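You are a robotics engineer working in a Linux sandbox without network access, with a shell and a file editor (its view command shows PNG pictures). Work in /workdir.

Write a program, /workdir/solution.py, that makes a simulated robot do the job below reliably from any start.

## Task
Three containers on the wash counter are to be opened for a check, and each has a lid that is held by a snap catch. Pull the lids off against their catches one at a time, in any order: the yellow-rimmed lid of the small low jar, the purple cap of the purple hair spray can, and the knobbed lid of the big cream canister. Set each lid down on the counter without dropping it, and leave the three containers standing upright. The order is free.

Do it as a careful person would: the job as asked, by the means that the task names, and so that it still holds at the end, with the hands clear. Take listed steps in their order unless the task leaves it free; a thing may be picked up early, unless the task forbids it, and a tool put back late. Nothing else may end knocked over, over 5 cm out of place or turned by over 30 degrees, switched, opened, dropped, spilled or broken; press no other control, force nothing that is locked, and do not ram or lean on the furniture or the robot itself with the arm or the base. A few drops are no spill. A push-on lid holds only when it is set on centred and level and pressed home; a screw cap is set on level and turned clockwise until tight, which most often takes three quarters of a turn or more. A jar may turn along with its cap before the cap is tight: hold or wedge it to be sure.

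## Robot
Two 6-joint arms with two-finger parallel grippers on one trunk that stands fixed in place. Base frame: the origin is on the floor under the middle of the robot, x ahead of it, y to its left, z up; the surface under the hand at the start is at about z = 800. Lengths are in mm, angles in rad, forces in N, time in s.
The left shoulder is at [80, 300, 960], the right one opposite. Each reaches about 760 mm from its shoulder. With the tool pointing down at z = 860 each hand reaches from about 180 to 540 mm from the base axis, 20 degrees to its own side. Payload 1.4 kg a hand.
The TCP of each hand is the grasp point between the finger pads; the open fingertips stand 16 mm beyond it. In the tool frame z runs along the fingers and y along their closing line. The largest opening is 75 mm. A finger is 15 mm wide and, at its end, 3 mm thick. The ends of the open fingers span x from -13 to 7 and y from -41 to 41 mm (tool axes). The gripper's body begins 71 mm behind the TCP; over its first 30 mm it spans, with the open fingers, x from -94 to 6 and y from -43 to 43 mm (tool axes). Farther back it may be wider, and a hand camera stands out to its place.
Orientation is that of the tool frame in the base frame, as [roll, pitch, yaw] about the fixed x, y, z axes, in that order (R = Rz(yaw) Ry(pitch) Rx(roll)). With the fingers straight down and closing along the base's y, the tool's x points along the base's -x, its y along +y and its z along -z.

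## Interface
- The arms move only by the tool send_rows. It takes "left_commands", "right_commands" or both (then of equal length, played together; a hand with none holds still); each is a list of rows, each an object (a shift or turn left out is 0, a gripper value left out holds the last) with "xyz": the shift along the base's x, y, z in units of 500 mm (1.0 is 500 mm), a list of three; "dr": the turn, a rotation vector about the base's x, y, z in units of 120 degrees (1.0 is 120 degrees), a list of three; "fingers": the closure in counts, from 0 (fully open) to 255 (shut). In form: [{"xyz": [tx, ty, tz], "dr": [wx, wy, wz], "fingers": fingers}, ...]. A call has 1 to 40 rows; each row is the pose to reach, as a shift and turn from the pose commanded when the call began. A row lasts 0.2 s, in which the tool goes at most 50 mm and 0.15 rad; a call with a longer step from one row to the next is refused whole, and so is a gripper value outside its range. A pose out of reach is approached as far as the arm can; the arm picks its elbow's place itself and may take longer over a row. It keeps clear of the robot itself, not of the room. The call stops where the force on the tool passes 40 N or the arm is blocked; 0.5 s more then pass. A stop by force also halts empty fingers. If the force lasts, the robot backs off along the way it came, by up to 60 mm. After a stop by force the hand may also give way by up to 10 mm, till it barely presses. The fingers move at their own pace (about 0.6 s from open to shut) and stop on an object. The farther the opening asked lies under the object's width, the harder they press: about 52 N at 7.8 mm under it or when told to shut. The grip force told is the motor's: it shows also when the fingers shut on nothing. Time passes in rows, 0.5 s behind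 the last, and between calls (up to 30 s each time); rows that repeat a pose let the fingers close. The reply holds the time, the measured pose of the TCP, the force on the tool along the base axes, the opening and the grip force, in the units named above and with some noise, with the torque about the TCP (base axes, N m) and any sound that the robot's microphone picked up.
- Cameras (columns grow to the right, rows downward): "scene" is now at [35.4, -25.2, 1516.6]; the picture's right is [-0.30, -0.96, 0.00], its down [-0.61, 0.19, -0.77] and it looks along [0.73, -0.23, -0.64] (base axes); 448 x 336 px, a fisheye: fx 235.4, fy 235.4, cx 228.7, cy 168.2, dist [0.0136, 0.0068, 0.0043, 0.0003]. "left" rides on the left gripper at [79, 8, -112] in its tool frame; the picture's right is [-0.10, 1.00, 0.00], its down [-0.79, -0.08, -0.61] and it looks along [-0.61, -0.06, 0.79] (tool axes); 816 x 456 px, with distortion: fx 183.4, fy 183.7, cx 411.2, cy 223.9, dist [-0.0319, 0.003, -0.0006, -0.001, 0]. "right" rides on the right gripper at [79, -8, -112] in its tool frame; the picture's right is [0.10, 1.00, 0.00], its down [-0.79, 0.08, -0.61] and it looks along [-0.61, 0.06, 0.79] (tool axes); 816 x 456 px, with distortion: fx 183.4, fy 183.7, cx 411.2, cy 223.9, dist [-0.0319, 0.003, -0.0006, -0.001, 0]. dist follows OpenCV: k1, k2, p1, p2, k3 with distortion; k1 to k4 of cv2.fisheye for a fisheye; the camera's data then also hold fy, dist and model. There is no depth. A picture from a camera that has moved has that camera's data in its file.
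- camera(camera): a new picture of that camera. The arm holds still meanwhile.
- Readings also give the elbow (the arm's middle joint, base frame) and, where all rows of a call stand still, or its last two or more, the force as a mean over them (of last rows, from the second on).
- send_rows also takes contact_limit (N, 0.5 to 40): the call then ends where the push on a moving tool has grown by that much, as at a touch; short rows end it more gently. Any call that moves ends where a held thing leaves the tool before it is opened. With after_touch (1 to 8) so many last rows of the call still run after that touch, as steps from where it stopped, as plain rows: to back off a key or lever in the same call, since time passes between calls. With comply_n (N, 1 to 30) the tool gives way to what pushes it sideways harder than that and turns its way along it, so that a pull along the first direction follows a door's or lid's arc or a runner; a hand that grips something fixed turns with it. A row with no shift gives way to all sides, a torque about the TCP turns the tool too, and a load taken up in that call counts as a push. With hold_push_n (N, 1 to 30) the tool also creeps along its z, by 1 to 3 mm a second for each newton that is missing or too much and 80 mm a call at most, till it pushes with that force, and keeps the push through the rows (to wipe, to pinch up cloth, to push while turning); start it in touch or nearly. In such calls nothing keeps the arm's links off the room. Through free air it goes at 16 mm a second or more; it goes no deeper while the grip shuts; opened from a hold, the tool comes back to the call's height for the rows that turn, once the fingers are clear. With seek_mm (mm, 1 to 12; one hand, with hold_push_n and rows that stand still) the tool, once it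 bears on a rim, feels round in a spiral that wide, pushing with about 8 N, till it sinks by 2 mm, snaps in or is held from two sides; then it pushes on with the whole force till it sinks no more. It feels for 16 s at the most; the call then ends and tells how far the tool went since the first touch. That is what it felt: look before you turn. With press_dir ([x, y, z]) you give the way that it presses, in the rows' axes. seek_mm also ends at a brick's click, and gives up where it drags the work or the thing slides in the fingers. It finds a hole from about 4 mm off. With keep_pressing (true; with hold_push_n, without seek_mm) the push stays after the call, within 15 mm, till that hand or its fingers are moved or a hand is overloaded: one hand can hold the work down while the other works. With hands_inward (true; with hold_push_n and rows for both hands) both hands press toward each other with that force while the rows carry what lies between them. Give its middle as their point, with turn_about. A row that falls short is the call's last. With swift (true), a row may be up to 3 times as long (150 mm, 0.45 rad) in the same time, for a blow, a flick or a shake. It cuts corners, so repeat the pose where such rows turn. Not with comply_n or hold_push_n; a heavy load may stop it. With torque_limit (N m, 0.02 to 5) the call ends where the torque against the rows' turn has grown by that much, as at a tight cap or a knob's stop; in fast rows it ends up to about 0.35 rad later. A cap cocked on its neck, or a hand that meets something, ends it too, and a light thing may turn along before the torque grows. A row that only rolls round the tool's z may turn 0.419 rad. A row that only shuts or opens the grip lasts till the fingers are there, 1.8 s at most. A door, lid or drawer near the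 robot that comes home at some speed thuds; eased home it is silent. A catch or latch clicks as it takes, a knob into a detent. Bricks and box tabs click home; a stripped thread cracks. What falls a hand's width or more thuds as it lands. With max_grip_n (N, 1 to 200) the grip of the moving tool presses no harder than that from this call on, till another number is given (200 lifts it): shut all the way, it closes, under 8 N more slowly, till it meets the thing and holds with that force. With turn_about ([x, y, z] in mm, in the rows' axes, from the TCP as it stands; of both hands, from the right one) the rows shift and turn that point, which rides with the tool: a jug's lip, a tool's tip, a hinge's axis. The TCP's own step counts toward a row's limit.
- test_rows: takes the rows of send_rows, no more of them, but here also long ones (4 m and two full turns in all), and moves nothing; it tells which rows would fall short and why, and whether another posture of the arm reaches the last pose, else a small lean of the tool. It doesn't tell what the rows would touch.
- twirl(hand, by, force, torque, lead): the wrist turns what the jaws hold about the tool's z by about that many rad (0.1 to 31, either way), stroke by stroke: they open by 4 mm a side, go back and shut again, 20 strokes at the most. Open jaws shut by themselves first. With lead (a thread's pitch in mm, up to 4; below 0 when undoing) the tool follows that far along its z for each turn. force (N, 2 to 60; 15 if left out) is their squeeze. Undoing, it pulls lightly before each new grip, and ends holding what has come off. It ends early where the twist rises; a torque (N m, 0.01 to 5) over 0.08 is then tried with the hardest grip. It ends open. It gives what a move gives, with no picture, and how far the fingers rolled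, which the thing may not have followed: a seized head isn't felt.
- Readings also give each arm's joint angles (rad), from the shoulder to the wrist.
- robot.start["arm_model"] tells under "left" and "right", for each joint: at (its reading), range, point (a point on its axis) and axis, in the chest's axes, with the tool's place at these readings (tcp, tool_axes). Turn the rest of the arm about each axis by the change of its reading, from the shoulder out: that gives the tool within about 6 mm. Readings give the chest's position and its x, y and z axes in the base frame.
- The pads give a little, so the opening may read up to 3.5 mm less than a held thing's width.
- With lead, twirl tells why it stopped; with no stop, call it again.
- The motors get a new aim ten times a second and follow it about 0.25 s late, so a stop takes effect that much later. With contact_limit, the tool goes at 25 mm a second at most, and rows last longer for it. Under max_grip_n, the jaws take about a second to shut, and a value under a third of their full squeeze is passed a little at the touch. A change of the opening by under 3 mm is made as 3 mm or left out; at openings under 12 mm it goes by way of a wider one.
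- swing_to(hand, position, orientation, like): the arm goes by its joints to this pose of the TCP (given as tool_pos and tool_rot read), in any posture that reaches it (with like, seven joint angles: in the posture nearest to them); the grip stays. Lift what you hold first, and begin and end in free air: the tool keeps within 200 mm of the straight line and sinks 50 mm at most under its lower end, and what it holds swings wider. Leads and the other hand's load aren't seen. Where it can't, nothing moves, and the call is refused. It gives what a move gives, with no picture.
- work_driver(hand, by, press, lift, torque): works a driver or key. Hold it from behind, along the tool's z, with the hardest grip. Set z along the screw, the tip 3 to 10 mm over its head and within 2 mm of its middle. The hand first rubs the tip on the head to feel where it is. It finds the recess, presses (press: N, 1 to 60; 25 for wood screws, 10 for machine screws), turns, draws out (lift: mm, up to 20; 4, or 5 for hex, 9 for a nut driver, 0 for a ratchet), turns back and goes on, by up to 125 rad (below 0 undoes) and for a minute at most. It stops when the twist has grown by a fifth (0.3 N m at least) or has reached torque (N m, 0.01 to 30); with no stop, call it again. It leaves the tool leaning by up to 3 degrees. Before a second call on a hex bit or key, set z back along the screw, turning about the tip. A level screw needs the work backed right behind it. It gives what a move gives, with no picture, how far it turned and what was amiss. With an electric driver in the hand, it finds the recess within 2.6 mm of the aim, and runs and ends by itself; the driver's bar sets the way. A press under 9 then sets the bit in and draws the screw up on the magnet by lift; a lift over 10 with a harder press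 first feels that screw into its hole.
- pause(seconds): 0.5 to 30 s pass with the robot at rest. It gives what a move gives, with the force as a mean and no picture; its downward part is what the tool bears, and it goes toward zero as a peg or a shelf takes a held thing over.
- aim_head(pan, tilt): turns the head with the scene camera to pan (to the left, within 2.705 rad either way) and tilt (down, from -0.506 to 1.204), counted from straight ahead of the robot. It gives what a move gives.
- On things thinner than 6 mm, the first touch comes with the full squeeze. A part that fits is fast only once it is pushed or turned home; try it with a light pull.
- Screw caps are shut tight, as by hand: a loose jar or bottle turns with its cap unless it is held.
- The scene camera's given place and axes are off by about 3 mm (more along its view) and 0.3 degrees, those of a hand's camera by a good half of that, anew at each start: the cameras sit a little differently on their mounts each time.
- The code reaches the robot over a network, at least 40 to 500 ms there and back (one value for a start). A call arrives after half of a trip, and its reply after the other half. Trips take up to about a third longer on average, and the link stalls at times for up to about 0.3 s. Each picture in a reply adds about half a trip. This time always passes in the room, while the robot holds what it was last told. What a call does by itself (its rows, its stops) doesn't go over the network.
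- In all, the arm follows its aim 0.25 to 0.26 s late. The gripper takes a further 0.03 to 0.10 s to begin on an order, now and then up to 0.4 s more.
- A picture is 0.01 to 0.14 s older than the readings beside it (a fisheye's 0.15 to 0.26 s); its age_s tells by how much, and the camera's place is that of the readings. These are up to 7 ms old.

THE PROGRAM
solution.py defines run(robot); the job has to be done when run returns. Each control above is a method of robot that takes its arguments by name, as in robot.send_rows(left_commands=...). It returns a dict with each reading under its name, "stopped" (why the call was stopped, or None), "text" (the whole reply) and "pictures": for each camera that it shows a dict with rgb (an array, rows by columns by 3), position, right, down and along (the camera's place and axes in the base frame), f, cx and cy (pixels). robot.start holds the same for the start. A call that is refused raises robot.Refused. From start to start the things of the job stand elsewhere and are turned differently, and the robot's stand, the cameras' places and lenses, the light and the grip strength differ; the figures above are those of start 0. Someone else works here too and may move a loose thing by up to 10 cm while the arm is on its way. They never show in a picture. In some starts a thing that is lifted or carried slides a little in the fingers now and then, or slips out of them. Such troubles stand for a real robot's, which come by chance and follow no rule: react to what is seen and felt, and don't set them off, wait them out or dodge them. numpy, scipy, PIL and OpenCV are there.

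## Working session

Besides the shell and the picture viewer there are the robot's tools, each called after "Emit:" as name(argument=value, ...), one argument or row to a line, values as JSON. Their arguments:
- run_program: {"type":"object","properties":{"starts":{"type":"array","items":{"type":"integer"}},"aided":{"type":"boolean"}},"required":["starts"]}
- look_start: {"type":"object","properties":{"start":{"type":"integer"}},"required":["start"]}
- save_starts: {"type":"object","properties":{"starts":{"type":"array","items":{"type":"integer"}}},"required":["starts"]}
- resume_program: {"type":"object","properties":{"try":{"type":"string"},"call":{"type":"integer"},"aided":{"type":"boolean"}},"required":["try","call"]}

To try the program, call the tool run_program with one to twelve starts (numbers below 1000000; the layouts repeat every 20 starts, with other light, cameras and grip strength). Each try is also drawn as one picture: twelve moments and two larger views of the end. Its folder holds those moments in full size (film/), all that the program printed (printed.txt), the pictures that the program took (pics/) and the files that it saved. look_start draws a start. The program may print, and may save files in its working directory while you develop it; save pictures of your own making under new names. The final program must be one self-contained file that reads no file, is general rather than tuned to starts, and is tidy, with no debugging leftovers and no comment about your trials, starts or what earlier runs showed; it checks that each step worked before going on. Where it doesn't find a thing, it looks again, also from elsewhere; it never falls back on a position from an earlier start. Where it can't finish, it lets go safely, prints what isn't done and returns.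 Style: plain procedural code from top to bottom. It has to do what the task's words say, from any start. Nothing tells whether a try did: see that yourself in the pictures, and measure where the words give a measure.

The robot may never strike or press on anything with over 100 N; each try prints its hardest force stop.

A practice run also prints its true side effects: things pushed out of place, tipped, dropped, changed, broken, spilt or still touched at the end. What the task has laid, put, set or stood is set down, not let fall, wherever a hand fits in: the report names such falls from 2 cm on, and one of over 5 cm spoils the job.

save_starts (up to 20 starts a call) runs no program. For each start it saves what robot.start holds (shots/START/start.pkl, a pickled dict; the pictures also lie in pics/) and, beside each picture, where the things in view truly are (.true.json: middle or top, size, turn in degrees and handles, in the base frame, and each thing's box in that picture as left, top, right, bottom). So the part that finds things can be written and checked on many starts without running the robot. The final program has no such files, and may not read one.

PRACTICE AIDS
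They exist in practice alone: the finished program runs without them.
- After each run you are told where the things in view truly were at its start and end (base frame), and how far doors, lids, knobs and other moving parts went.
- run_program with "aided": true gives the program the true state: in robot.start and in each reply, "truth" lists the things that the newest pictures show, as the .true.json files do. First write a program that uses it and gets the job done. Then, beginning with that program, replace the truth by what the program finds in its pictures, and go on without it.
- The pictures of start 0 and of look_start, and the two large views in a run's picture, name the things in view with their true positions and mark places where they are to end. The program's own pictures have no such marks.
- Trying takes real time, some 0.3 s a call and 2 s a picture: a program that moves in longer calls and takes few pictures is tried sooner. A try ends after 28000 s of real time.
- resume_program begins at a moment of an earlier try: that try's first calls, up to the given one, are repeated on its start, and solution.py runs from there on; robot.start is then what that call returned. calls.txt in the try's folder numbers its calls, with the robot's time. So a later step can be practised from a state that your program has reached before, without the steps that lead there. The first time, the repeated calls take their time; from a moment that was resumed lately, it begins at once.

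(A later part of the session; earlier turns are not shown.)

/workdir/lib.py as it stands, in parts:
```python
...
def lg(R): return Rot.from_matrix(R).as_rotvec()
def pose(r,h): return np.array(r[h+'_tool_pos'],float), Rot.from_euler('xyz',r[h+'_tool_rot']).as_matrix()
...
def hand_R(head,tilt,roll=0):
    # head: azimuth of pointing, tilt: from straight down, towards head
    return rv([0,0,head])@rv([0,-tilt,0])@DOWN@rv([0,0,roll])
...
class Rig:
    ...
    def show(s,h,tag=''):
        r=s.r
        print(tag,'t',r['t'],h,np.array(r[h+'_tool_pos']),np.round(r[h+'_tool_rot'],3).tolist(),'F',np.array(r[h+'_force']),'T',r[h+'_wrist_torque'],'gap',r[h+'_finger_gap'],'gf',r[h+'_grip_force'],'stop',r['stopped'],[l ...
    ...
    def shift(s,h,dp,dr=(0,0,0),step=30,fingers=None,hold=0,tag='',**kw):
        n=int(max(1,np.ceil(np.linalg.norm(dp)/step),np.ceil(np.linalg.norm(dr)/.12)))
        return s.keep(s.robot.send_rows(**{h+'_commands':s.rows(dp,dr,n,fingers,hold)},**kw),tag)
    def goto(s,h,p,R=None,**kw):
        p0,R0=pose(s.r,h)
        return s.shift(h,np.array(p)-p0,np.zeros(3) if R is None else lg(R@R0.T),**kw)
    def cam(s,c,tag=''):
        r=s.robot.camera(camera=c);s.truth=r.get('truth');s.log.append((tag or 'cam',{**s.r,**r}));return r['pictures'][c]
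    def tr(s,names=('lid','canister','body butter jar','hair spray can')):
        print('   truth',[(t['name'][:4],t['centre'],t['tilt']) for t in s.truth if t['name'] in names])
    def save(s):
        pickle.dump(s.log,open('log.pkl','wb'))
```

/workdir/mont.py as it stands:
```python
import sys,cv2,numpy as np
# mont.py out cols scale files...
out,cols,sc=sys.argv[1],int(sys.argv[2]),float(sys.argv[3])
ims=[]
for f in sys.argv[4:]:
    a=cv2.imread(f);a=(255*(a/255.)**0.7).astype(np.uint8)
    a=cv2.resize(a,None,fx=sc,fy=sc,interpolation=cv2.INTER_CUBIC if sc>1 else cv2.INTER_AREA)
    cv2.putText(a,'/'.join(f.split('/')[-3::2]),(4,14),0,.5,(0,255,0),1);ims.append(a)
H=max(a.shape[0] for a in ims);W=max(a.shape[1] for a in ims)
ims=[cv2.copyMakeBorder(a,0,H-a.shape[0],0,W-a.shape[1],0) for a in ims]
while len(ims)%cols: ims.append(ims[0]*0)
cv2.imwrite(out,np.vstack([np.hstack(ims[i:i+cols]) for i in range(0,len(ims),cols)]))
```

View /workdir/a.png

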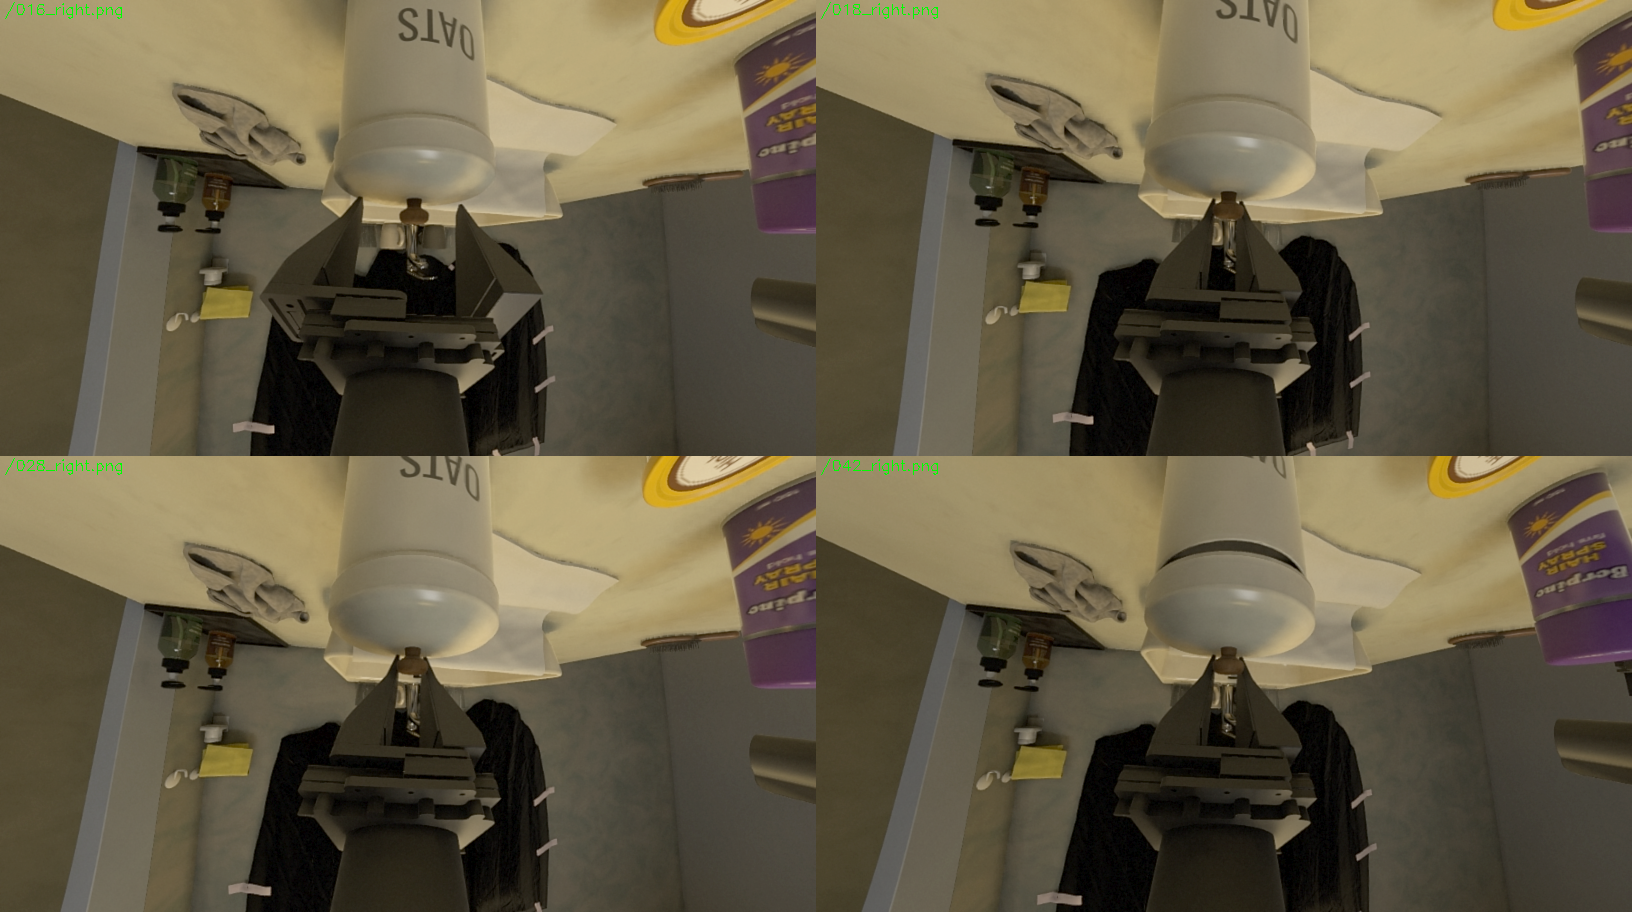

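```bash
cd /workdir; cat > solution.py <<'E'
import sys
sys.path.insert(0,'/workdir')
from lib import *
def run(robot):
    g=Rig(robot)
    T=robot.start['truth']
    can=np.array([t for t in T if t['name']=='hair spray can'][0]['centre']);can[2]=950
    jar=np.array([t for t in T if t['name']=='body butter jar'][0]['centre']);jar[2]=853
    try:
        for h,s,c,tilt in (('left',1,can,45),('right',-1,jar,35)):
            head=np.arctan2(c[1]-s*300,c[0]-60)
            R=hand_R(head,np.radians(tilt))
            g.goto(h,[330,s*300,1000],hand_R(0,.5));g.show(h)
            g.goto(h,c-R[:,2]*80,R);g.show(h);g.cam(h)
            g.goto(h,c-R[:,2]*30,R);g.show(h);g.cam(h)
            g.goto(h,c,R,step=10);g.show(h,f'at {c}');g.cam(h)
            g.shift(h,[0,0,0],fingers=255,hold=4);g.show(h,'grip')
            g.cam(h)
            for i in range(6):
                g.shift(h,[0,0,7],step=3.5,hold=2);g.show(h,'lift')
                g.cam(h);g.tr(('lid','body butter jar','hair spray can'))
    finally:
        g.save()
E
cat > last.sh <<'E'
ls -d /workdir/runs/*/ | tail -1
E
```

```text
(no output)
```

Emit:
run_program(
  starts=[6],
  aided=true,
)

```text
start 6: the program ran to its end; ended at 34 s after 42 calls; force stops 0; side effects: hair spray was pushed out of place; body butter jar was pushed out of place; body butter jar/cap is still touched; hair spray/cap is still touched; picture: runs/007_start6/film.png
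truly, at the start (base frame, mm): body butter jar middle [500.0, -100.0, 825.0], turned -90.0 degrees; hair spray can middle [580.0, 184.0, 877.0], turned 6.0 degrees; canister middle [607.0, -242.0, 869.0], turned -91.0 degrees; lid middle [604.0, -240.0, 945.0], turned -91.0 degrees; lid middle [580.0, 184.0, 944.0], turned 6.0 degrees; lid middle [500.0, -100.0, 848.0], turned -90.0 degrees; top left vanity drawer middle [600.0, 360.0, 678.0], slid to 0.0 (shut 0.0, open 465.0); top right vanity drawer middle [600.0, -554.0, 678.0], slid to 0.0 (shut 0.0, open 465.0); towel middle [747.0, -115.0, 841.0], its own corners [[641.0, 67.0, 806.0], [634.0, -292.0, 814.0], [856.0, -295.0, 834.0], [856.0, 70.0, 832.0]], 45% lying open; second left vanity drawer middle [600.0, 360.0, 547.0], slid to 0.0 (shut 0.0, open 465.0); hairbrush middle [726.0, 513.0, 820.0], turned -42.0 degrees
truly, at the end (base frame, mm): body butter jar middle [499.0, -105.0, 847.0], turned -94.0 degrees; hair spray can middle [577.0, 184.0, 908.0], turned 6.0 degrees; canister middle [607.0, -242.0, 869.0], turned -91.0 degrees; lid middle [579.0, 183.0, 975.0], turned 6.0 degrees; lid middle [500.0, -104.0, 870.0], turned -94.0 degrees; lid middle [604.0, -240.0, 945.0], turned -91.0 degrees; towel middle [747.0, -115.0, 841.0], its own corners [[641.0, 67.0, 806.0], [634.0, -292.0, 814.0], [856.0, -295.0, 834.0], [856.0, 70.0, 832.0]], 45% lying open; top left vanity drawer middle [600.0, 360.0, 678.0], slid to 0.0 (shut 0.0, open 465.0); hairbrush middle [726.0, 513.0, 820.0], turned -42.0 degrees
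truly, parts that move: top left vanity drawer slides from 0 (shut) to 465 (open) mm: 0 at the start, 0 to 0 on the way, 0 at the end; top right vanity drawer slides from 0 (shut) to 465 (open) mm: 0 at the start, 0 to 0 on the way, 0 at the end; second left vanity drawer slides from 0 (shut) to 465 (open) mm: 0 at the start, 0 to 0 on the way, 0 at the end
.07] gap 75.1 gf 0.0 stop None []
 t 20.6 right [ 455.3 -121.2  919.3] [3.14, 0.611, -2.731] F [-7.2 -3.  -2.4] T [-0.01, 0.03, 0.0] gap 75.1 gf 0.1 stop None []
 t 21.7 right [ 482.4 -109.   878.3] [-3.14, 0.609, -2.707] F [-3.9 -2.5  1. ] T [-0.05, 0.08, -0.09] gap 75.1 gf 0.0 stop None []
at [ 500. -100.  853.] t 23.1 right [500.1 -97.  853.1] [3.134, 0.614, -2.709] F [-6.1 -2.6  0.1] T [0.04, 0.06, 0.01] gap 75.1 gf 0.1 stop None []
grip t 25.0 right [500.4 -96.9 853.2] [3.135, 0.616, -2.711] F [-3.9 -1.4  0.5] T [0.05, 0.03, -0.02] gap 70.7 gf 52.4 stop None []
lift t 26.4 right [498.8 -97.6 853.8] [3.134, 0.606, -2.71] F [-3.5 -2.5 -1.7] T [0.07, -0.07, 0.0] gap 70.7 gf 52.5 stop None []
   truth [('body', [502.0, -103.0, 825.0], 1), ('hair', [577.0, 184.0, 908.0], 2), ('lid', [579.0, 184.0, 975.0], 2), ('lid', [502.0, -103.0, 849.0], 1), ('lid', [604.0, -240.0, 945.0], 2)]
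lift t 27.9 right [496.3 -99.3 855.2] [3.136, 0.588, -2.71] F [-2.8 -1.6 -2.1] T [0.04, 0.0, -0.01] gap 70.7 gf 52.7 stop None []
   truth [('body', [499.0, -104.0, 826.0], 2), ('hair', [577.0, 184.0, 908.0], 2), ('lid', [579.0, 184.0, 975.0], 2), ('lid', [500.0, -104.0, 850.0], 2), ('lid', [604.0, -240.0, 945.0], 2)]
lift t 29.3 right [495.7 -99.8 857.4] [3.136, 0.578, -2.71] F [-1.2  0.1 -4.1] T [0.06, -0.01, -0.01] gap 70.7 gf 52.5 stop None []
   truth [('body', [498.0, -105.0, 828.0], 2), ('hair', [577.0, 184.0, 908.0], 2), ('lid', [579.0, 184.0, 975.0], 2), ('lid', [499.0, -104.0, 852.0], 2), ('lid', [604.0, -240.0, 945.0], 2)]
lift t 30.8 right [495.2 -99.6 861. ] [3.137, 0.57, -2.709] F [-0.1  0.5 -3.6] T [0.04, -0.03, 0.03] gap 70.7 gf 52.9 stop None []
   truth [('body', [498.0, -105.0, 831.0], 3), ('hair', [577.0, 184.0, 908.0], 2), ('lid', [579.0, 183.0, 975.0], 2), ('lid', [499.0, -104.0, 855.0], 3), ('lid', [604.0, -240.0, 945.0], 2)]
lift t 32.2 right [496.3 -99.2 869.4] [3.138, 0.572, -2.709] F [ 0.4 -0.3 -4.4] T [0.05, -0.05, 0.02] gap 70.7 gf 52.3 stop None []
   truth [('body', [499.0, -105.0, 840.0], 3), ('hair', [577.0, 184.0, 908.0], 2), ('lid', [579.0, 183.0, 975.0], 2), ('lid', [500.0, -104.0, 863.0], 3), ('lid', [604.0, -240.0, 945.0], 2)]
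lift t 33.6 right [496.5 -99.1 876.4] [3.138, 0.572, -2.709] F [-0.1  0.1 -4.3] T [0.04, -0.04, 0.01] gap 70.7 gf 53.0 stop None []
   truth [('body', [499.0, -105.0, 847.0], 3), ('hair', [577.0, 184.0, 908.0], 2), ('lid', [579.0, 183.0, 975.0], 2), ('lid', [500.0, -104.0, 870.0], 3), ('lid', [604.0, -240.0, 945.0], 2)]
```

```bash
cd /workdir; d=$(sh last.sh); cut -c1-260 $d/printed.txt | head -26;  python3 mont.py a.png 2 1 $(ls $d/pics/*left.png | sed -n '3p;5p;11p') $(ls $d/pics/*right.png | sed -n '3p;4p;11p')
```

```text
 t 1.7 left [ 330.3  300.2 1000.9] [3.14, 0.499, -3.141] F [ 2.1 -1.7  1.8] T [0.02, 0.09, 0.07] gap 75.1 gf 0.1 stop None []
 t 3.8 left [ 521.2  199.8 1005.1] [-3.14, 0.778, 2.936] F [-5.   1.2 -2.2] T [0.02, 0.1, 0.07] gap 75.1 gf 0.0 stop None []
 t 4.9 left [561.5 189.7 974.3] [-3.138, 0.796, 2.921] F [-8.3  1.4 -2.5] T [0.01, -0.05, 0.11] gap 75.1 gf 0.1 stop None []
at [580. 184. 950.] t 6.3 left [577.8 182.9 948.6] [-3.14, 0.782, 2.918] F [-7.1  1.8 -1.7] T [0.03, 0.02, -0.03] gap 75.1 gf 0.0 stop None []
grip t 8.2 left [578.7 181.8 949.7] [3.14, 0.782, 2.913] F [-5.7  1.8  0.3] T [-0.04, -0.03, -0.04] gap 47.0 gf 52.8 stop None []
lift t 9.6 left [575.8 182.4 950.1] [3.14, 0.763, 2.913] F [-5.9  2.2 -2. ] T [0.0, -0.07, -0.04] gap 47.0 gf 52.8 stop None []
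   truth [('body', [500.0, -100.0, 825.0], 0), ('hair', [576.0, 185.0, 878.0], 1), ('lid', [577.0, 185.0, 945.0], 1), ('lid', [604.0, -240.0, 945.0], 2), ('lid', [500.0, -100.0, 848.0], 0)]
lift t 11.1 left [575.1 182.3 953.3] [3.14, 0.754, 2.913] F [-5.9  1.8 -4.2] T [-0.02, -0.07, -0.05] gap 47.0 gf 53.3 stop None []
   truth [('body', [500.0, -100.0, 825.0], 0), ('hair', [575.0, 185.0, 881.0], 2), ('lid', [577.0, 185.0, 948.0], 2), ('lid', [604.0, -240.0, 945.0], 2), ('lid', [500.0, -100.0, 848.0], 0)]
lift t 12.5 left [575.6 182.3 959.2] [3.14, 0.754, 2.913] F [-4.5  2.1 -3.3] T [-0.04, -0.05, -0.05] gap 47.0 gf 53.3 stop None []
   truth [('body', [500.0, -100.0, 825.0], 0), ('hair', [575.0, 185.0, 886.0], 2), ('lid', [577.0, 185.0, 953.0], 2), ('lid', [604.0, -240.0, 945.0], 2), ('lid', [500.0, -100.0, 848.0], 0)]
lift t 13.9 left [575.6 182.3 964.5] [3.14, 0.75, 2.913] F [-3.8  0.7 -3.5] T [-0.01, -0.05, -0.06] gap 47.0 gf 52.9 stop None []
   truth [('body', [500.0, -100.0, 825.0], 0), ('hair', [575.0, 185.0, 892.0], 2), ('lid', [577.0, 185.0, 959.0], 2), ('lid', [604.0, -240.0, 945.0], 2), ('lid', [500.0, -100.0, 848.0], 0)]
lift t 15.4 left [576.  182.3 971.6] [3.14, 0.749, 2.913] F [-4.2  2.2 -3.9] T [-0.02, -0.05, -0.03] gap 47.0 gf 52.3 stop None []
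   truth [('body', [500.0, -100.0, 825.0], 0), ('hair', [575.0, 185.0, 899.0], 2), ('lid', [577.0, 185.0, 966.0], 2), ('lid', [604.0, -240.0, 945.0], 2), ('lid', [500.0, -100.0, 848.0], 0)]
lift t 16.8 left [577.  181.7 980.3] [3.14, 0.752, 2.913] F [-5.2  1.8 -3.5] T [-0.02, -0.03, -0.02] gap 47.0 gf 53.5 stop None []
   truth [('body', [500.0, -100.0, 825.0], 0), ('hair', [576.0, 184.0, 907.0], 2), ('lid', [578.0, 184.0, 974.0], 2), ('lid', [604.0, -240.0, 945.0], 2), ('lid', [500.0, -100.0, 848.0], 0)]
 t 18.5 right [ 330.  -299.9  999.3] [-3.141, 0.494, -3.138] F [3.4 0.1 4. ] T [0.07, -0.01, 0.07] gap 75.1 gf 0.0 stop None []
 t 20.6 right [ 455.3 -121.2  919.3] [3.14, 0.611, -2.731] F [-7.2 -3.  -2.4] T [-0.01, 0.03, 0.0] gap 75.1 gf 0.1 stop None []
 t 21.7 right [ 482.4 -109.   878.3] [-3.14, 0.609, -2.707] F [-3.9 -2.5  1. ] T [-0.05, 0.08, -0.09] gap 75.1 gf 0.0 stop None []
at [ 500. -100.  853.] t 23.1 right [500.1 -97.  853.1] [3.134, 0.614, -2.709] F [-6.1 -2.6  0.1] T [0.04, 0.06, 0.01] gap 75.1 gf 0.1 stop None []
grip t 25.0 right [500.4 -96.9 853.2] [3.135, 0.616, -2.711] F [-3.9 -1.4  0.5] T [0.05, 0.03, -0.02] gap 70.7 gf 52.4 stop None []
lift t 26.4 right [498.8 -97.6 853.8] [3.134, 0.606, -2.71] F [-3.5 -2.5 -1.7] T [0.07, -0.07, 0.0] gap 70.7 gf 52.5 stop None []
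   truth [('body', [502.0, -103.0, 825.0], 1), ('hair', [577.0, 184.0, 908.0], 2), ('lid', [579.0, 184.0, 975.0], 2), ('lid', [502.0, -103.0, 849.0], 1), ('lid', [604.0, -240.0, 945.0], 2)]
lift t 27.9 right [496.3 -99.3 855.2] [3.136, 0.588, -2.71] F [-2.8 -1.6 -2.1] T [0.04, 0.0, -0.01] gap 70.7 gf 52.7 stop None []
   truth [('body', [499.0, -104.0, 826.0], 2), ('hair', [577.0, 184.0, 908.0], 2), ('lid', [579.0, 184.0, 975.0], 2), ('lid', [500.0, -104.0, 850.0], 2), ('lid', [604.0, -240.0, 945.0], 2)]
```

View /workdir/a.png

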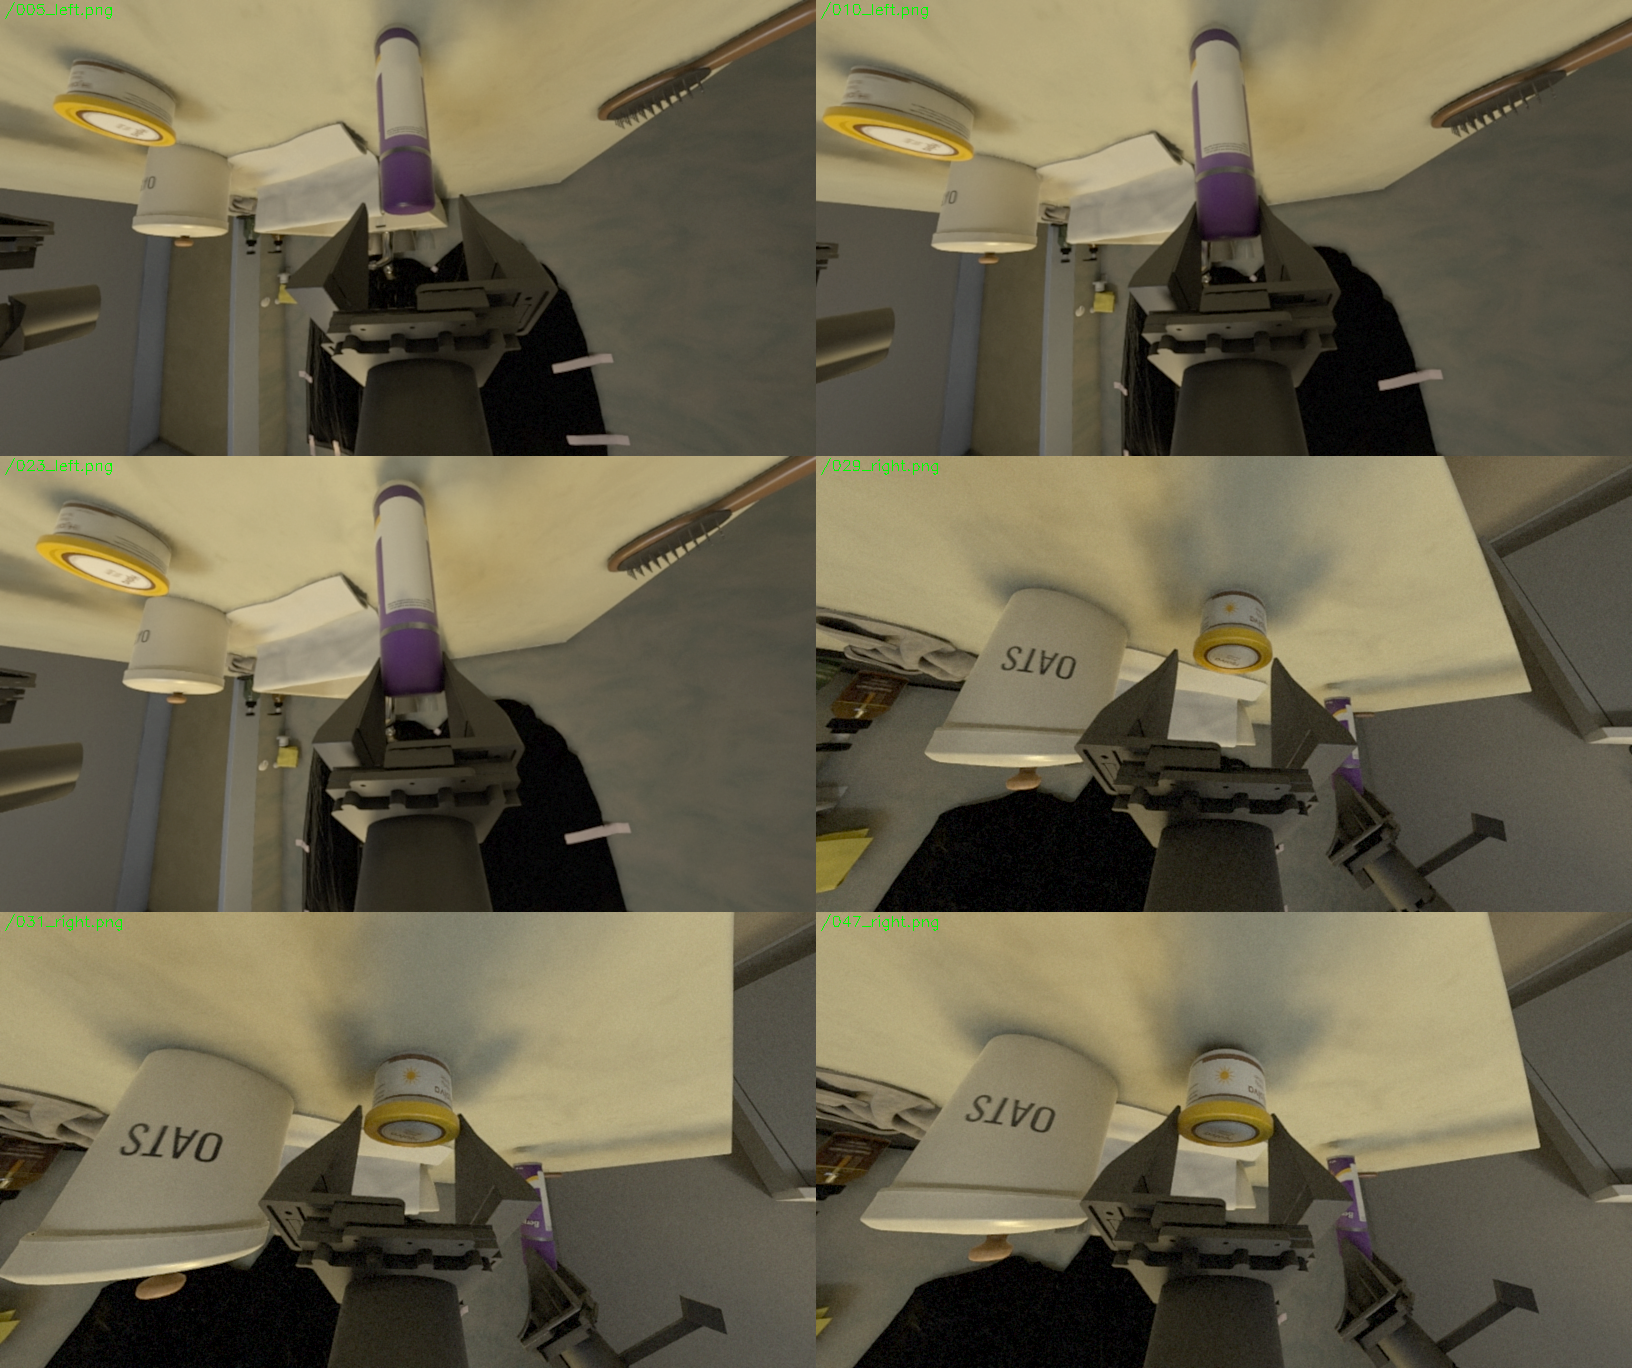

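```bash
cd /workdir; python3 - <<'E'
import cv2,numpy as np
def crop(f,x,y,w,h,s):
    a=cv2.imread(f)[y:y+h,x:x+w]
    a=(255*(a/255.)**0.7).astype(np.uint8)
    return cv2.resize(a,None,fx=s,fy=s,interpolation=cv2.INTER_CUBIC)
d='runs/007_start6/pics/'
r1=np.hstack([crop(d+'031_right.png',345,125,130,120,4),crop(d+'029_right.png',350,115,130,120,4),crop(d+'005_left.png',340,110,130,120,4)])
r2=np.hstack([crop('runs/004_start0/pics/016_right.png',380,160,65,60,8),crop('runs/004_start0/pics/032_right.png',380,125,65,60,8),crop(d+'005_left.png',340,10,130,120,4)])
cv2.imwrite('a.png',np.vstack([r1,r2]))
E
```

```text
(no output)
```

View /workdir/a.png

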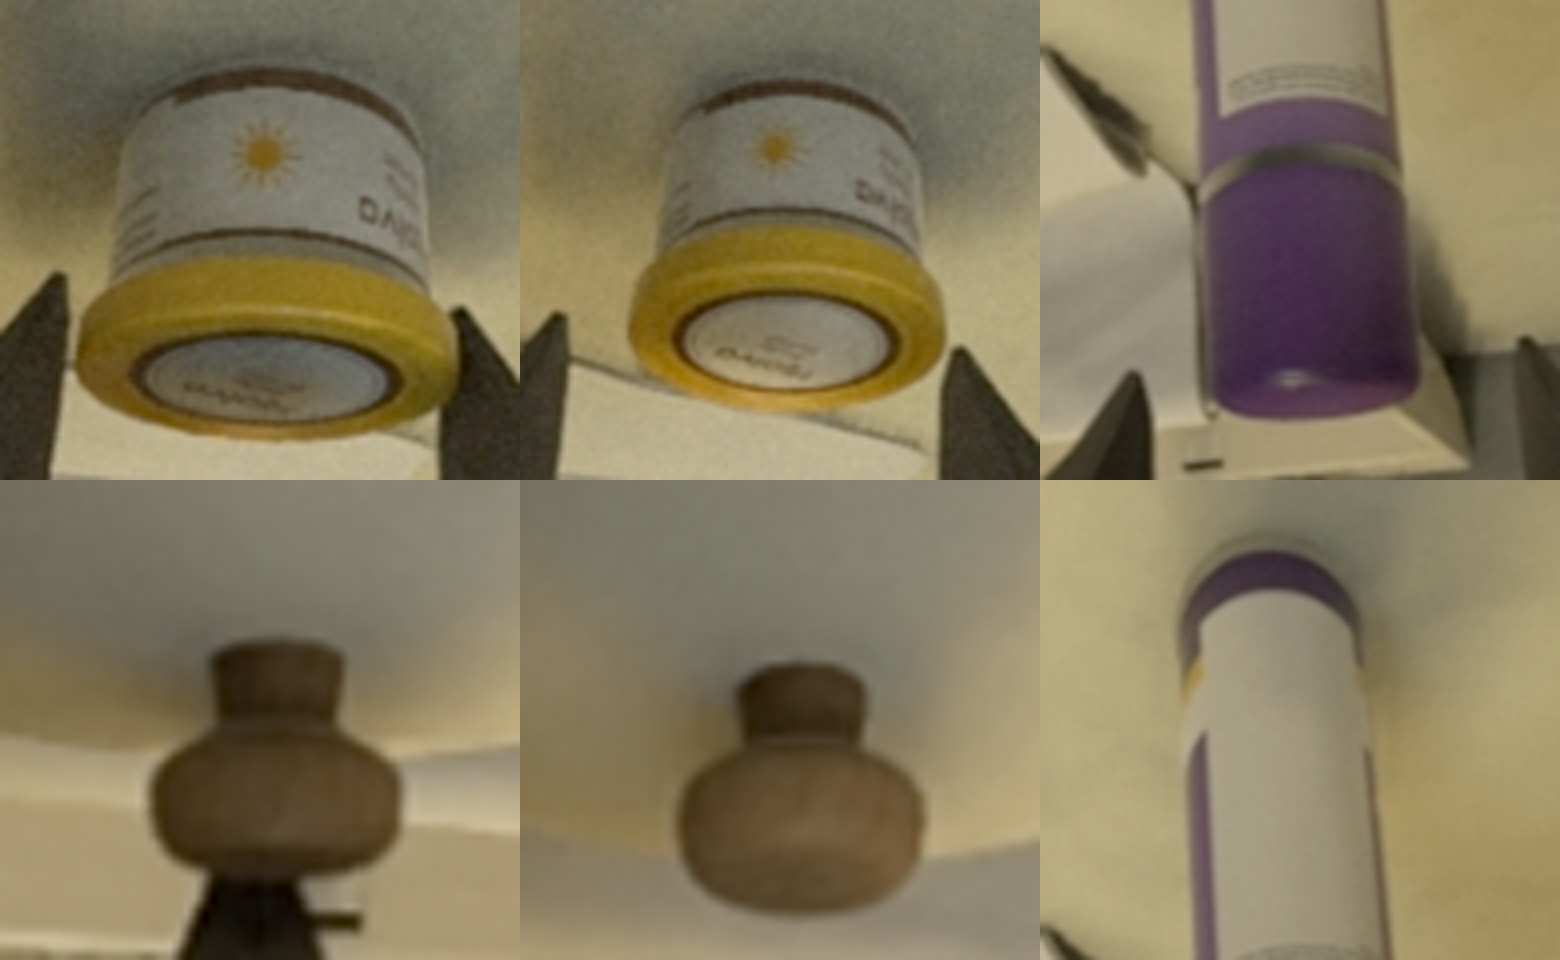

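```bash
cd /workdir; cat > geo.py <<'E'
from lib import *
from scipy.spatial import cKDTree
SIDE={'left':1,'right':-1}
UPPER,FORE,LINK,BEND=264.0,252.3,74.0,0.2403
WRIST=np.array([44.3,0,166.4])
LO=np.array([-2.5,-1.53,.45,-1.535,-1.53,-2.059]);HI=np.array([2.5,2.05,3.05,1.535,1.53,2.059])
def rx(a): c,s=np.cos(a),np.sin(a);return np.array([[1,0,0],[0,c,-s],[0,s,c]])
def ry(a): c,s=np.cos(a),np.sin(a);return np.array([[c,0,s],[0,1,0],[-s,0,c]])
def rz(a): c,s=np.cos(a),np.sin(a);return np.array([[c,-s,0],[s,c,0],[0,0,1]])
def IK(h,p,R):
    w=p-R@WRIST-[60,300*SIDE[h],960]
    az=np.arctan2(w[1],w[0]);L=rz(-az)@R
    sw=np.arcsin(np.clip(L[1,2],-1,1));ph=np.arctan2(L[0,2],L[2,2])%(2*np.pi)
    M=(ry(ph)@rx(-sw)).T@L
    roll=np.arctan2(M[1,0],M[0,0])
    a,b=np.hypot(w[0],w[1])-20-LINK*np.sin(ph),w[2]-LINK*np.cos(ph)
    c=(a*a+b*b-UPPER**2-FORE**2)/(2*UPPER*FORE)
    if abs(c)>1: return None
    e=np.arccos(c);s=np.arctan2(a,b)-np.arctan2(FORE*np.sin(e),UPPER+FORE*c)
    return np.array([az,s,e+BEND,ph-s-e-BEND,sw,roll])
def FK(h,q,full=False):
    A=rz(q[0]);sh=np.array([60,300*SIDE[h],960])+A@[20,0,0]
    el=sh+A@ry(q[1])@[0,0,UPPER];j4=el+A@ry(q[1]+q[2]-BEND)@[0,0,FORE]
    B=A@ry(q[1]+q[2]+q[3]);w=j4+B@[0,0,LINK];R=B@rx(-q[4])@rz(q[5])
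    return (w+R@WRIST,R,sh,el,j4,w,B) if full else (w+R@WRIST,R)
def readq(r,h):
    j=r[h+'_joint angles'];s=SIDE[h]
    return np.array([-s*j[0],j[1],j[3],j[4],-s*(j[5]-np.pi/2),-s*j[6]])
if __name__=='__main__':
    L=pickle.load(open('runs/005_start7/log.pkl','rb'))+pickle.load(open('runs/007_start6/log.pkl','rb'))[::8]
    np.set_printoptions(precision=3)
    for t,r in L:
        if 'taken' in r: continue
        for h in SIDE:
            p,R=pose(r,h);q=readq(r,h);p2,R2=FK(h,q)
            print(h,(p2-p).round(1),lg(R2@R.T),IK(h,p,R)-q)
    pic=pickle.load(open('shots/0/start.pkl','rb'))
    c=pic['pictures']['right'];p,R=pose(pic,'right')
    def back(u,v,ax,val):
        n=cv2.undistortPoints(np.array([[[u,v]]],float),np.array([[c['f'],0,c['cx']],[0,c['fy'],c['cy']],[0,0,1]]),c['dist'])[0,0]
        d=R.T@(n[0]*c['right']+n[1]*c['down']+c['along']);o=R.T@(c['position']-p)
        return (o+d*(val-o[ax])/d[ax]).round(1)
    for u,v in ((362,196),(460,204),(260,297),(543,293),(354,288),(456,312),(283,287),(500,250)): print(u,v,back(u,v,0,7))
E
python3 geo.py | tail -42
```

```text
left [-0.   1.3 -0.6] [0.007 0.001 0.006] [ 0.001 -0.001 -0.001  0.001 -0.01   0.001]
right [ 0.1 -2.5  0.2] [-0.013 -0.001 -0.001] [ 0.001  0.     0.    -0.     0.013  0.   ]
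left [-0.4  2.  -0.8] [0.01  0.003 0.009] [ 0.001 -0.001 -0.001 -0.001 -0.013  0.001]
right [-0.1 -2.  -0.2] [-0.008 -0.002 -0.008] [ 0.001  0.002 -0.003  0.002  0.011 -0.   ]
left [-112.3 -140.7    4.3] [-0.384  0.274 -1.042] [-0.001 -0.002  0.001 -0.001  1.145  0.001]
right [-0.  -2.1 -0.3] [-0.01   0.    -0.009] [-0.    -0.    -0.001  0.001  0.014 -0.001]
left [-112.3 -140.6    4.2] [-0.383  0.274 -1.04 ] [-0.001 -0.002  0.001 -0.002  1.142  0.002]
right [-161.1  144.9    8.2] [0.47  0.451 1.255] [ 0.     0.001 -0.001 -0.    -1.414  0.   ]
left [-112.4 -140.5    4. ] [-0.383  0.274 -1.04 ] [-0.001 -0.002  0.    -0.001  1.142  0.001]
right [-160.9  145.     8.9] [0.47  0.448 1.254] [-0.    -0.     0.002 -0.001 -1.412 -0.001]
left [-131.3 -190.3  -26. ] [-0.483  0.517 -1.315] [-0.001  0.     0.002 -0.002  1.494  0.002]
right [-161.3  145.     8.8] [0.47  0.448 1.257] [-0.     0.001  0.     0.    -1.415  0.001]
left [-92.2 -72.8   0.3] [-0.011  0.009 -0.694] [ 0.002 -0.002  0.001  0.001  0.692  0.   ]
right [-161.2  144.6    7.9] [0.47  0.45  1.256] [ 0.001  0.001 -0.002  0.001 -1.416  0.002]
left [-113.4 -108.4   -0.5] [-0.001  0.001 -0.981] [ 0.001  0.001 -0.003  0.003  0.981 -0.002]
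right [-161.1  144.6    8.1] [0.468 0.449 1.254] [ 0.    -0.    -0.001  0.    -1.412  0.   ]
left [ 69.5 281.8   7. ] [ 0.652 -0.211  1.991] [-0.001 -0.001  0.001 -0.003 -2.105 -0.002]
right [-160.9  144.7    8.3] [0.469 0.447 1.255] [ 0.     0.    -0.001  0.003 -1.412  0.   ]
left [-0.3 -0.6 -0.2] [-0.003  0.001 -0.002] [-0.    -0.    -0.    -0.001  0.004 -0.001]
right [-0.2 -1.9 -0.1] [-0.014 -0.001  0.001] [-0.001  0.001 -0.002  0.002  0.014  0.   ]
left [0.  0.6 0.3] [ 0.002 -0.001  0.004] [ 0.     0.001 -0.001  0.    -0.004  0.001]
right [ 0.3 -1.2 -0.2] [-0.005 -0.002 -0.006] [-0.     0.    -0.001  0.     0.008 -0.002]
left [-0.3  0.9 -0.1] [ 0.002 -0.001  0.004] [-0.     0.002 -0.004  0.003 -0.004  0.001]
right [ 1.3 -1.9 -0.2] [-0.01  -0.005 -0.008] [-0.    -0.001  0.001  0.001  0.014 -0.   ]
left [0.  1.  0.5] [ 0.002 -0.003  0.004] [-0.001  0.003 -0.004  0.004 -0.004  0.001]
right [ 0.7 -1.9 -0.3] [-0.007 -0.005 -0.006] [ 0.001  0.001 -0.004  0.004  0.01  -0.   ]
362 196 [  7.  -36.2   7.7]
460 204 [ 7.  38.2  8.5]
260 297 [  7.  -58.1 -74.8]
543 293 [  7.   62.4 -65.7]
354 288 [  7.  -23.6 -68.1]
456 312 [  7.   18.6 -76.3]
283 287 [  7.  -51.9 -69.9]
500 250 [  7.   51.6 -39. ]
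```

```bash
cd /workdir; sed -i 's/-s\*(j\[5\]-np.pi\/2),-s\*j\[6\]/s*(j[5]-np.pi\/2),-s*j[6]/' geo.py; cat > col.py <<'E'
from geo import *
import json,functools
def line(a,b,st=5): 
    a,b=np.array(a,float),np.array(b,float);return np.linspace(a,b,int(np.linalg.norm(b-a)/st)+2)
@functools.cache
def hand_pts(h,gap):
    fing=[]
    for z in np.linspace(16,-70,16):
        x0=np.interp(-z,[-16,35,49,55],[-8,-48,-70,-94]);t=np.interp(-z,[-16,60],[3,24])
        for y in (gap/2,gap/2+t):
            fing+= [line((x0,s*y,z),(7,s*y,z),6) for s in (1,-1)]
    fing=np.vstack(fing)
    rail=np.array([(x,y,z) for x in np.linspace(-94,6,13) for y in np.linspace(-46,46,12) for z in (-71,-88)])
    a=np.linspace(0,2*np.pi,20,endpoint=False)
    mot=np.array([(-44+30*np.cos(t),30*np.sin(t),z) for t in a for z in np.linspace(-95,-200,11)])
    cy=8*SIDE[h]
    stalk=line((-15,0,-122),(84,cy,-118),6);stalk=np.vstack([stalk+d for d in((0,5,5),(0,-5,5),(0,5,-5),(0,-5,-5))])
    g=np.array([(x,y,z) for x in(-11,0,11) for y in(-11,0,11) for z in(-11,0,11)])
    cube=g@ry(-.66).T+[85,cy,-120]
    return fing,np.vstack([rail,mot,stalk,cube])
def arm_spheres(h,q):
    p,R,sh,el,j4,w,B=FK(h,q,True)
    pts=[line(sh,el,40),line(el,j4,30),line(j4,w,30),line(w-B[:,0]*45,w-B[:,0]*85,20)]
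    rad=np.concatenate([np.full(len(a),r) for a,r in zip(pts,(45,42,38,38))])
    return np.vstack(pts),rad
def cyl_dist(P,c):
    x,y,r,z0,z1=c
    a=np.hypot(P[:,0]-x,P[:,1]-y)-r;b=np.maximum(P[:,2]-z1,z0-P[:,2])
    return np.hypot(np.maximum(a,0),np.maximum(b,0))+np.minimum(np.maximum(a,b),0)
def layouts():
    out=[]
    for s in range(20):
        T=json.load(open(f'/workdir/shots/{s}/pics/000_scene.true.json'))['things']
        for c in('left','right'): T+=json.load(open(f'/workdir/shots/{s}/pics/000_{c}.true.json'))['things']
        g=lambda n:np.array([t for t in T if t['name']==n][0]['centre'][:2])
        out.append(dict(jar=g('body butter jar'),can=g('hair spray can'),tin=g('canister')+[-3,2]))
    return out
def grasp_R(head,tilt,flip):
    return rz(head)@ry(-tilt)@DOWN@(rz(np.pi) if flip else np.eye(3))
E
cat > search.py <<'E'
from col import *
import sys
def cands(h,target,zg,local,tilts,others,gap,floor=8):
    out=[]
    for flip,t in tilts:
        for head in np.radians(np.arange(-180,180,6)):
            R=grasp_R(head,np.radians(t),flip);p=np.r_[target,zg]-R@local
            q=IK(h,p,R)
            if q is None: continue
            m=min((q-LO).min(),(HI-q).min())
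            if m<.06: continue
            f,b=hand_pts(h,gap);f=f@R.T+p;b=b@R.T+p;S,r=arm_spheres(h,q)
            if b[:,2].min()<800+floor: continue
            P=np.vstack([f,b])
            c=min(min(cyl_dist(P,o).min(),(cyl_dist(S,o)-r).min()) for o in others)
            if c<10: continue
            out.append(dict(h=h,flip=flip,t=t,head=np.degrees(head),m=m,c=c,f=f,b=b,S=S,r=r,tree=cKDTree(P),P=P,q=q))
    return out
def pair(a,b):
    Pa=a['P'];hi=b['P'][:,2]>a['zt']
    d=a['tree'].query(b['P'][hi],distance_upper_bound=60)[0].min()
    d=min(d,(a['tree'].query(b['S'])[0]-b['r']).min(),(b['tree'].query(a['S'])[0]-a['r']).min(),(np.linalg.norm(a['S'][:,None]-b['S'],axis=2)-a['r'][:,None]-b['r']).min())
    return d
what=sys.argv[1]
for s,L in enumerate(layouts()):
    cyl=dict(jar=(*L['jar'],36,800,853),can=(*L['can'],24,800,966),tin=(*L['tin'],58,800,955))
    others=[v for k,v in cyl.items() if k!=what]
    res=[]
    for hh,ph in(('left','right'),('right','left')):
        if what=='jar':
            H=cands(hh,L['jar'],816,np.array([7,0,16]),[(1,38)],others,75);zt=880
            Pp=cands(ph,L['jar'],848,np.array([0,0,8]),[(0,45),(0,52),(0,60),(1,30),(1,40),(1,48)],others,75)
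        else:
            H=cands(hh,L['can'],850,np.array([-1,0,6]),[(0,55),(0,62),(1,45),(1,55)],others,75)+cands(hh,L['can'],885,np.array([-1,0,6]),[(0,72),(1,65)],others,75);zt=800
            Pp=cands(ph,L['can'],948,np.array([-2,0,3]),[(0,20),(0,35),(0,50),(1,20),(1,38)],others,75)
        for a in H:
            a['zt']=zt
            for b in Pp:
                dd=abs((a['head']-b['head']+180)%360-180)
                if dd<70: continue
                d=pair(a,b);res.append((min(d,a['c'],b['c']),d,a,b))
    res.sort(key=lambda x:-x[0])
    print(s,L[what],len(res));seen=set()
    for sc,d,a,b in res:
        k=(a['h'],a['flip'],b['flip'],b['t'])
        if k in seen: continue
        seen.add(k)
        print(f"    {sc:.0f} d={d:.0f} hold {a['h']} f{a['flip']} t{a['t']} hd{a['head']:.0f} c{a['c']:.0f} m{a['m']:.2f} | pull f{b['flip']} t{b['t']} hd{b['head']:.0f} c{b['c']:.0f} m{b['m']:.2f}")
        if len(seen)>=3: break
E
time python3 search.py jar
```

```text
0 [450. -50.] 79
    2 d=2 hold right f1 t38 hd-30 c48 m0.31 | pull f0 t52 hd-114 c15 m0.49
    2 d=2 hold left f1 t38 hd36 c65 m0.28 | pull f0 t45 hd-36 c31 m0.73
    2 d=2 hold right f1 t38 hd-24 c60 m0.17 | pull f0 t45 hd-120 c34 m0.22
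1 [ 550. -150.] 0
2 [ 400. -100.] 691
    32 d=32 hold left f1 t38 hd-126 c58 m0.35 | pull f0 t60 hd66 c34 m0.60
    16 d=16 hold left f1 t38 hd-120 c58 m0.43 | pull f0 t52 hd60 c41 m0.66
    6 d=6 hold left f1 t38 hd30 c71 m0.15 | pull f1 t30 hd-78 c31 m0.18
3 [450.   0.] 789
    32 d=32 hold left f1 t38 hd-126 c48 m0.10 | pull f0 t60 hd66 c34 m0.95
    16 d=16 hold left f1 t38 hd-120 c53 m0.33 | pull f0 t52 hd60 c41 m1.04
    8 d=8 hold left f1 t38 hd-126 c48 m0.10 | pull f1 t48 hd-18 c87 m0.08
4 [ 400. -100.] 38
    2 d=2 hold left f1 t38 hd6 c61 m0.09 | pull f0 t52 hd90 c14 m0.66
    1 d=1 hold left f1 t38 hd6 c61 m0.09 | pull f0 t45 hd90 c27 m0.79
    1 d=1 hold left f1 t38 hd6 c61 m0.09 | pull f0 t60 hd78 c23 m0.63
5 [450.  50.] 153
    2 d=2 hold right f1 t38 hd-36 c64 m0.28 | pull f0 t45 hd54 c16 m0.25
    1 d=1 hold left f1 t38 hd24 c76 m0.17 | pull f0 t45 hd96 c12 m0.85
    1 d=1 hold left f1 t38 hd24 c76 m0.17 | pull f0 t52 hd96 c12 m0.73
6 [ 500. -100.] 103
    26 d=26 hold left f1 t38 hd-102 c75 m0.14 | pull f0 t60 hd72 c28 m0.67
    16 d=16 hold left f1 t38 hd-102 c75 m0.14 | pull f0 t52 hd78 c27 m0.73
    3 d=3 hold left f1 t38 hd-102 c75 m0.14 | pull f0 t45 hd60 c41 m1.03
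7 [ 550. -100.] 0
8 [450. -50.] 158
    2 d=2 hold left f1 t38 hd36 c65 m0.28 | pull f0 t45 hd-54 c10 m0.25
    1 d=1 hold left f1 t38 hd18 c79 m0.19 | pull f0 t52 hd96 c11 m0.66
    1 d=1 hold right f1 t38 hd-24 c69 m0.17 | pull f0 t45 hd-96 c17 m0.85
9 [400.   0.] 1215
    32 d=32 hold left f1 t38 hd-138 c65 m0.08 | pull f0 t60 hd54 c47 m0.68
    18 d=18 hold left f1 t38 hd-138 c65 m0.08 | pull f1 t48 hd-12 c84 m0.06
    16 d=16 hold right f1 t38 hd-12 c93 m0.10 | pull f1 t48 hd-132 c61 m0.09
10 [450. -50.] 149
    2 d=2 hold left f1 t38 hd36 c65 m0.28 | pull f0 t45 hd-36 c41 m0.73
    1 d=1 hold left f1 t38 hd18 c79 m0.19 | pull f0 t52 hd96 c11 m0.66
    -12 d=-12 hold left f1 t38 hd36 c65 m0.28 | pull f1 t30 hd-42 c38 m0.50
11 [ 450. -150.] 18
    1 d=1 hold left f1 t38 hd12 c81 m0.17 | pull f0 t45 hd96 c12 m0.55
    1 d=1 hold left f1 t38 hd12 c81 m0.17 | pull f1 t40 hd-66 c11 m0.39
    1 d=1 hold left f1 t38 hd12 c81 m0.17 | pull f0 t52 hd84 c14 m0.65
12 [ 350. -150.] 141
    9 d=9 hold right f1 t38 hd-18 c97 m0.09 | pull f1 t40 hd-132 c22 m0.26
    7 d=7 hold right f1 t38 hd-18 c97 m0.09 | pull f0 t60 hd-132 c28 m0.27
    5 d=5 hold right f1 t38 hd-18 c97 m0.09 | pull f1 t30 hd-132 c27 m0.23
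13 [500. -50.] 277
    28 d=29 hold left f1 t38 hd-108 c37 m0.20 | pull f0 t60 hd72 c28 m0.75
    16 d=16 hold left f1 t38 hd-96 c33 m0.11 | pull f0 t52 hd84 c26 m0.73
    3 d=3 hold left f1 t38 hd-108 c37 m0.20 | pull f0 t45 hd96 c12 m0.68
14 [ 350. -100.] 298
    6 d=6 hold left f1 t38 hd30 c71 m0.26 | pull f1 t30 hd-78 c12 m0.25
    2 d=2 hold left f1 t38 hd0 c86 m0.08 | pull f0 t60 hd84 c11 m0.58
    2 d=2 hold left f1 t38 hd0 c86 m0.08 | pull f0 t52 hd84 c26 m0.71
15 [500. -50.] 14
    2 d=2 hold left f1 t38 hd30 c71 m0.27 | pull f0 t45 hd-42 c17 m0.53
    1 d=1 hold left f1 t38 hd18 c79 m0.09 | pull f0 t52 hd90 c17 m0.68
    -38 d=-38 hold left f1 t38 hd30 c71 m0.27 | pull f1 t40 hd-42 c12 m0.45
16 [450. -50.] 564
    31 d=31 hold left f1 t38 hd-120 c80 m0.27 | pull f0 t60 hd66 c34 m0.87
    16 d=16 hold left f1 t38 hd-120 c80 m0.27 | pull f0 t52 hd60 c41 m0.94
    5 d=5 hold left f1 t38 hd-120 c80 m0.27 | pull f0 t45 hd96 c12 m0.78
17 [500.   0.] 302
    22 d=22 hold left f1 t38 hd-90 c22 m0.09 | pull f0 t60 hd72 c28 m0.83
    16 d=16 hold left f1 t38 hd-90 c22 m0.09 | pull f0 t52 hd90 c22 m0.72
    3 d=3 hold left f1 t38 hd-108 c11 m0.39 | pull f0 t45 hd96 c12 m0.67
18 [ 400. -150.] 21
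    1 d=1 hold left f1 t38 hd6 c77 m0.14 | pull f0 t52 hd84 c15 m0.65
    1 d=1 hold left f1 t38 hd6 c77 m0.14 | pull f0 t45 hd90 c22 m0.72
    1 d=1 hold left f1 t38 hd6 c77 m0.14 | pull f0 t60 hd78 c12 m0.55
19 [400.   0.] 255
    2 d=2 hold left f1 t38 hd12 c69 m0.10 | pull f0 t52 hd96 c12 m0.71
    2 d=2 hold right f1 t38 hd-18 c52 m0.24 | pull f0 t45 hd-132 c15 m0.18
    1 d=1 hold left f1 t38 hd12 c69 m0.10 | pull f0 t45 hd96 c12 m0.83
real	0m6.578s
user	0m6.619s
sys	0m0.084s
```

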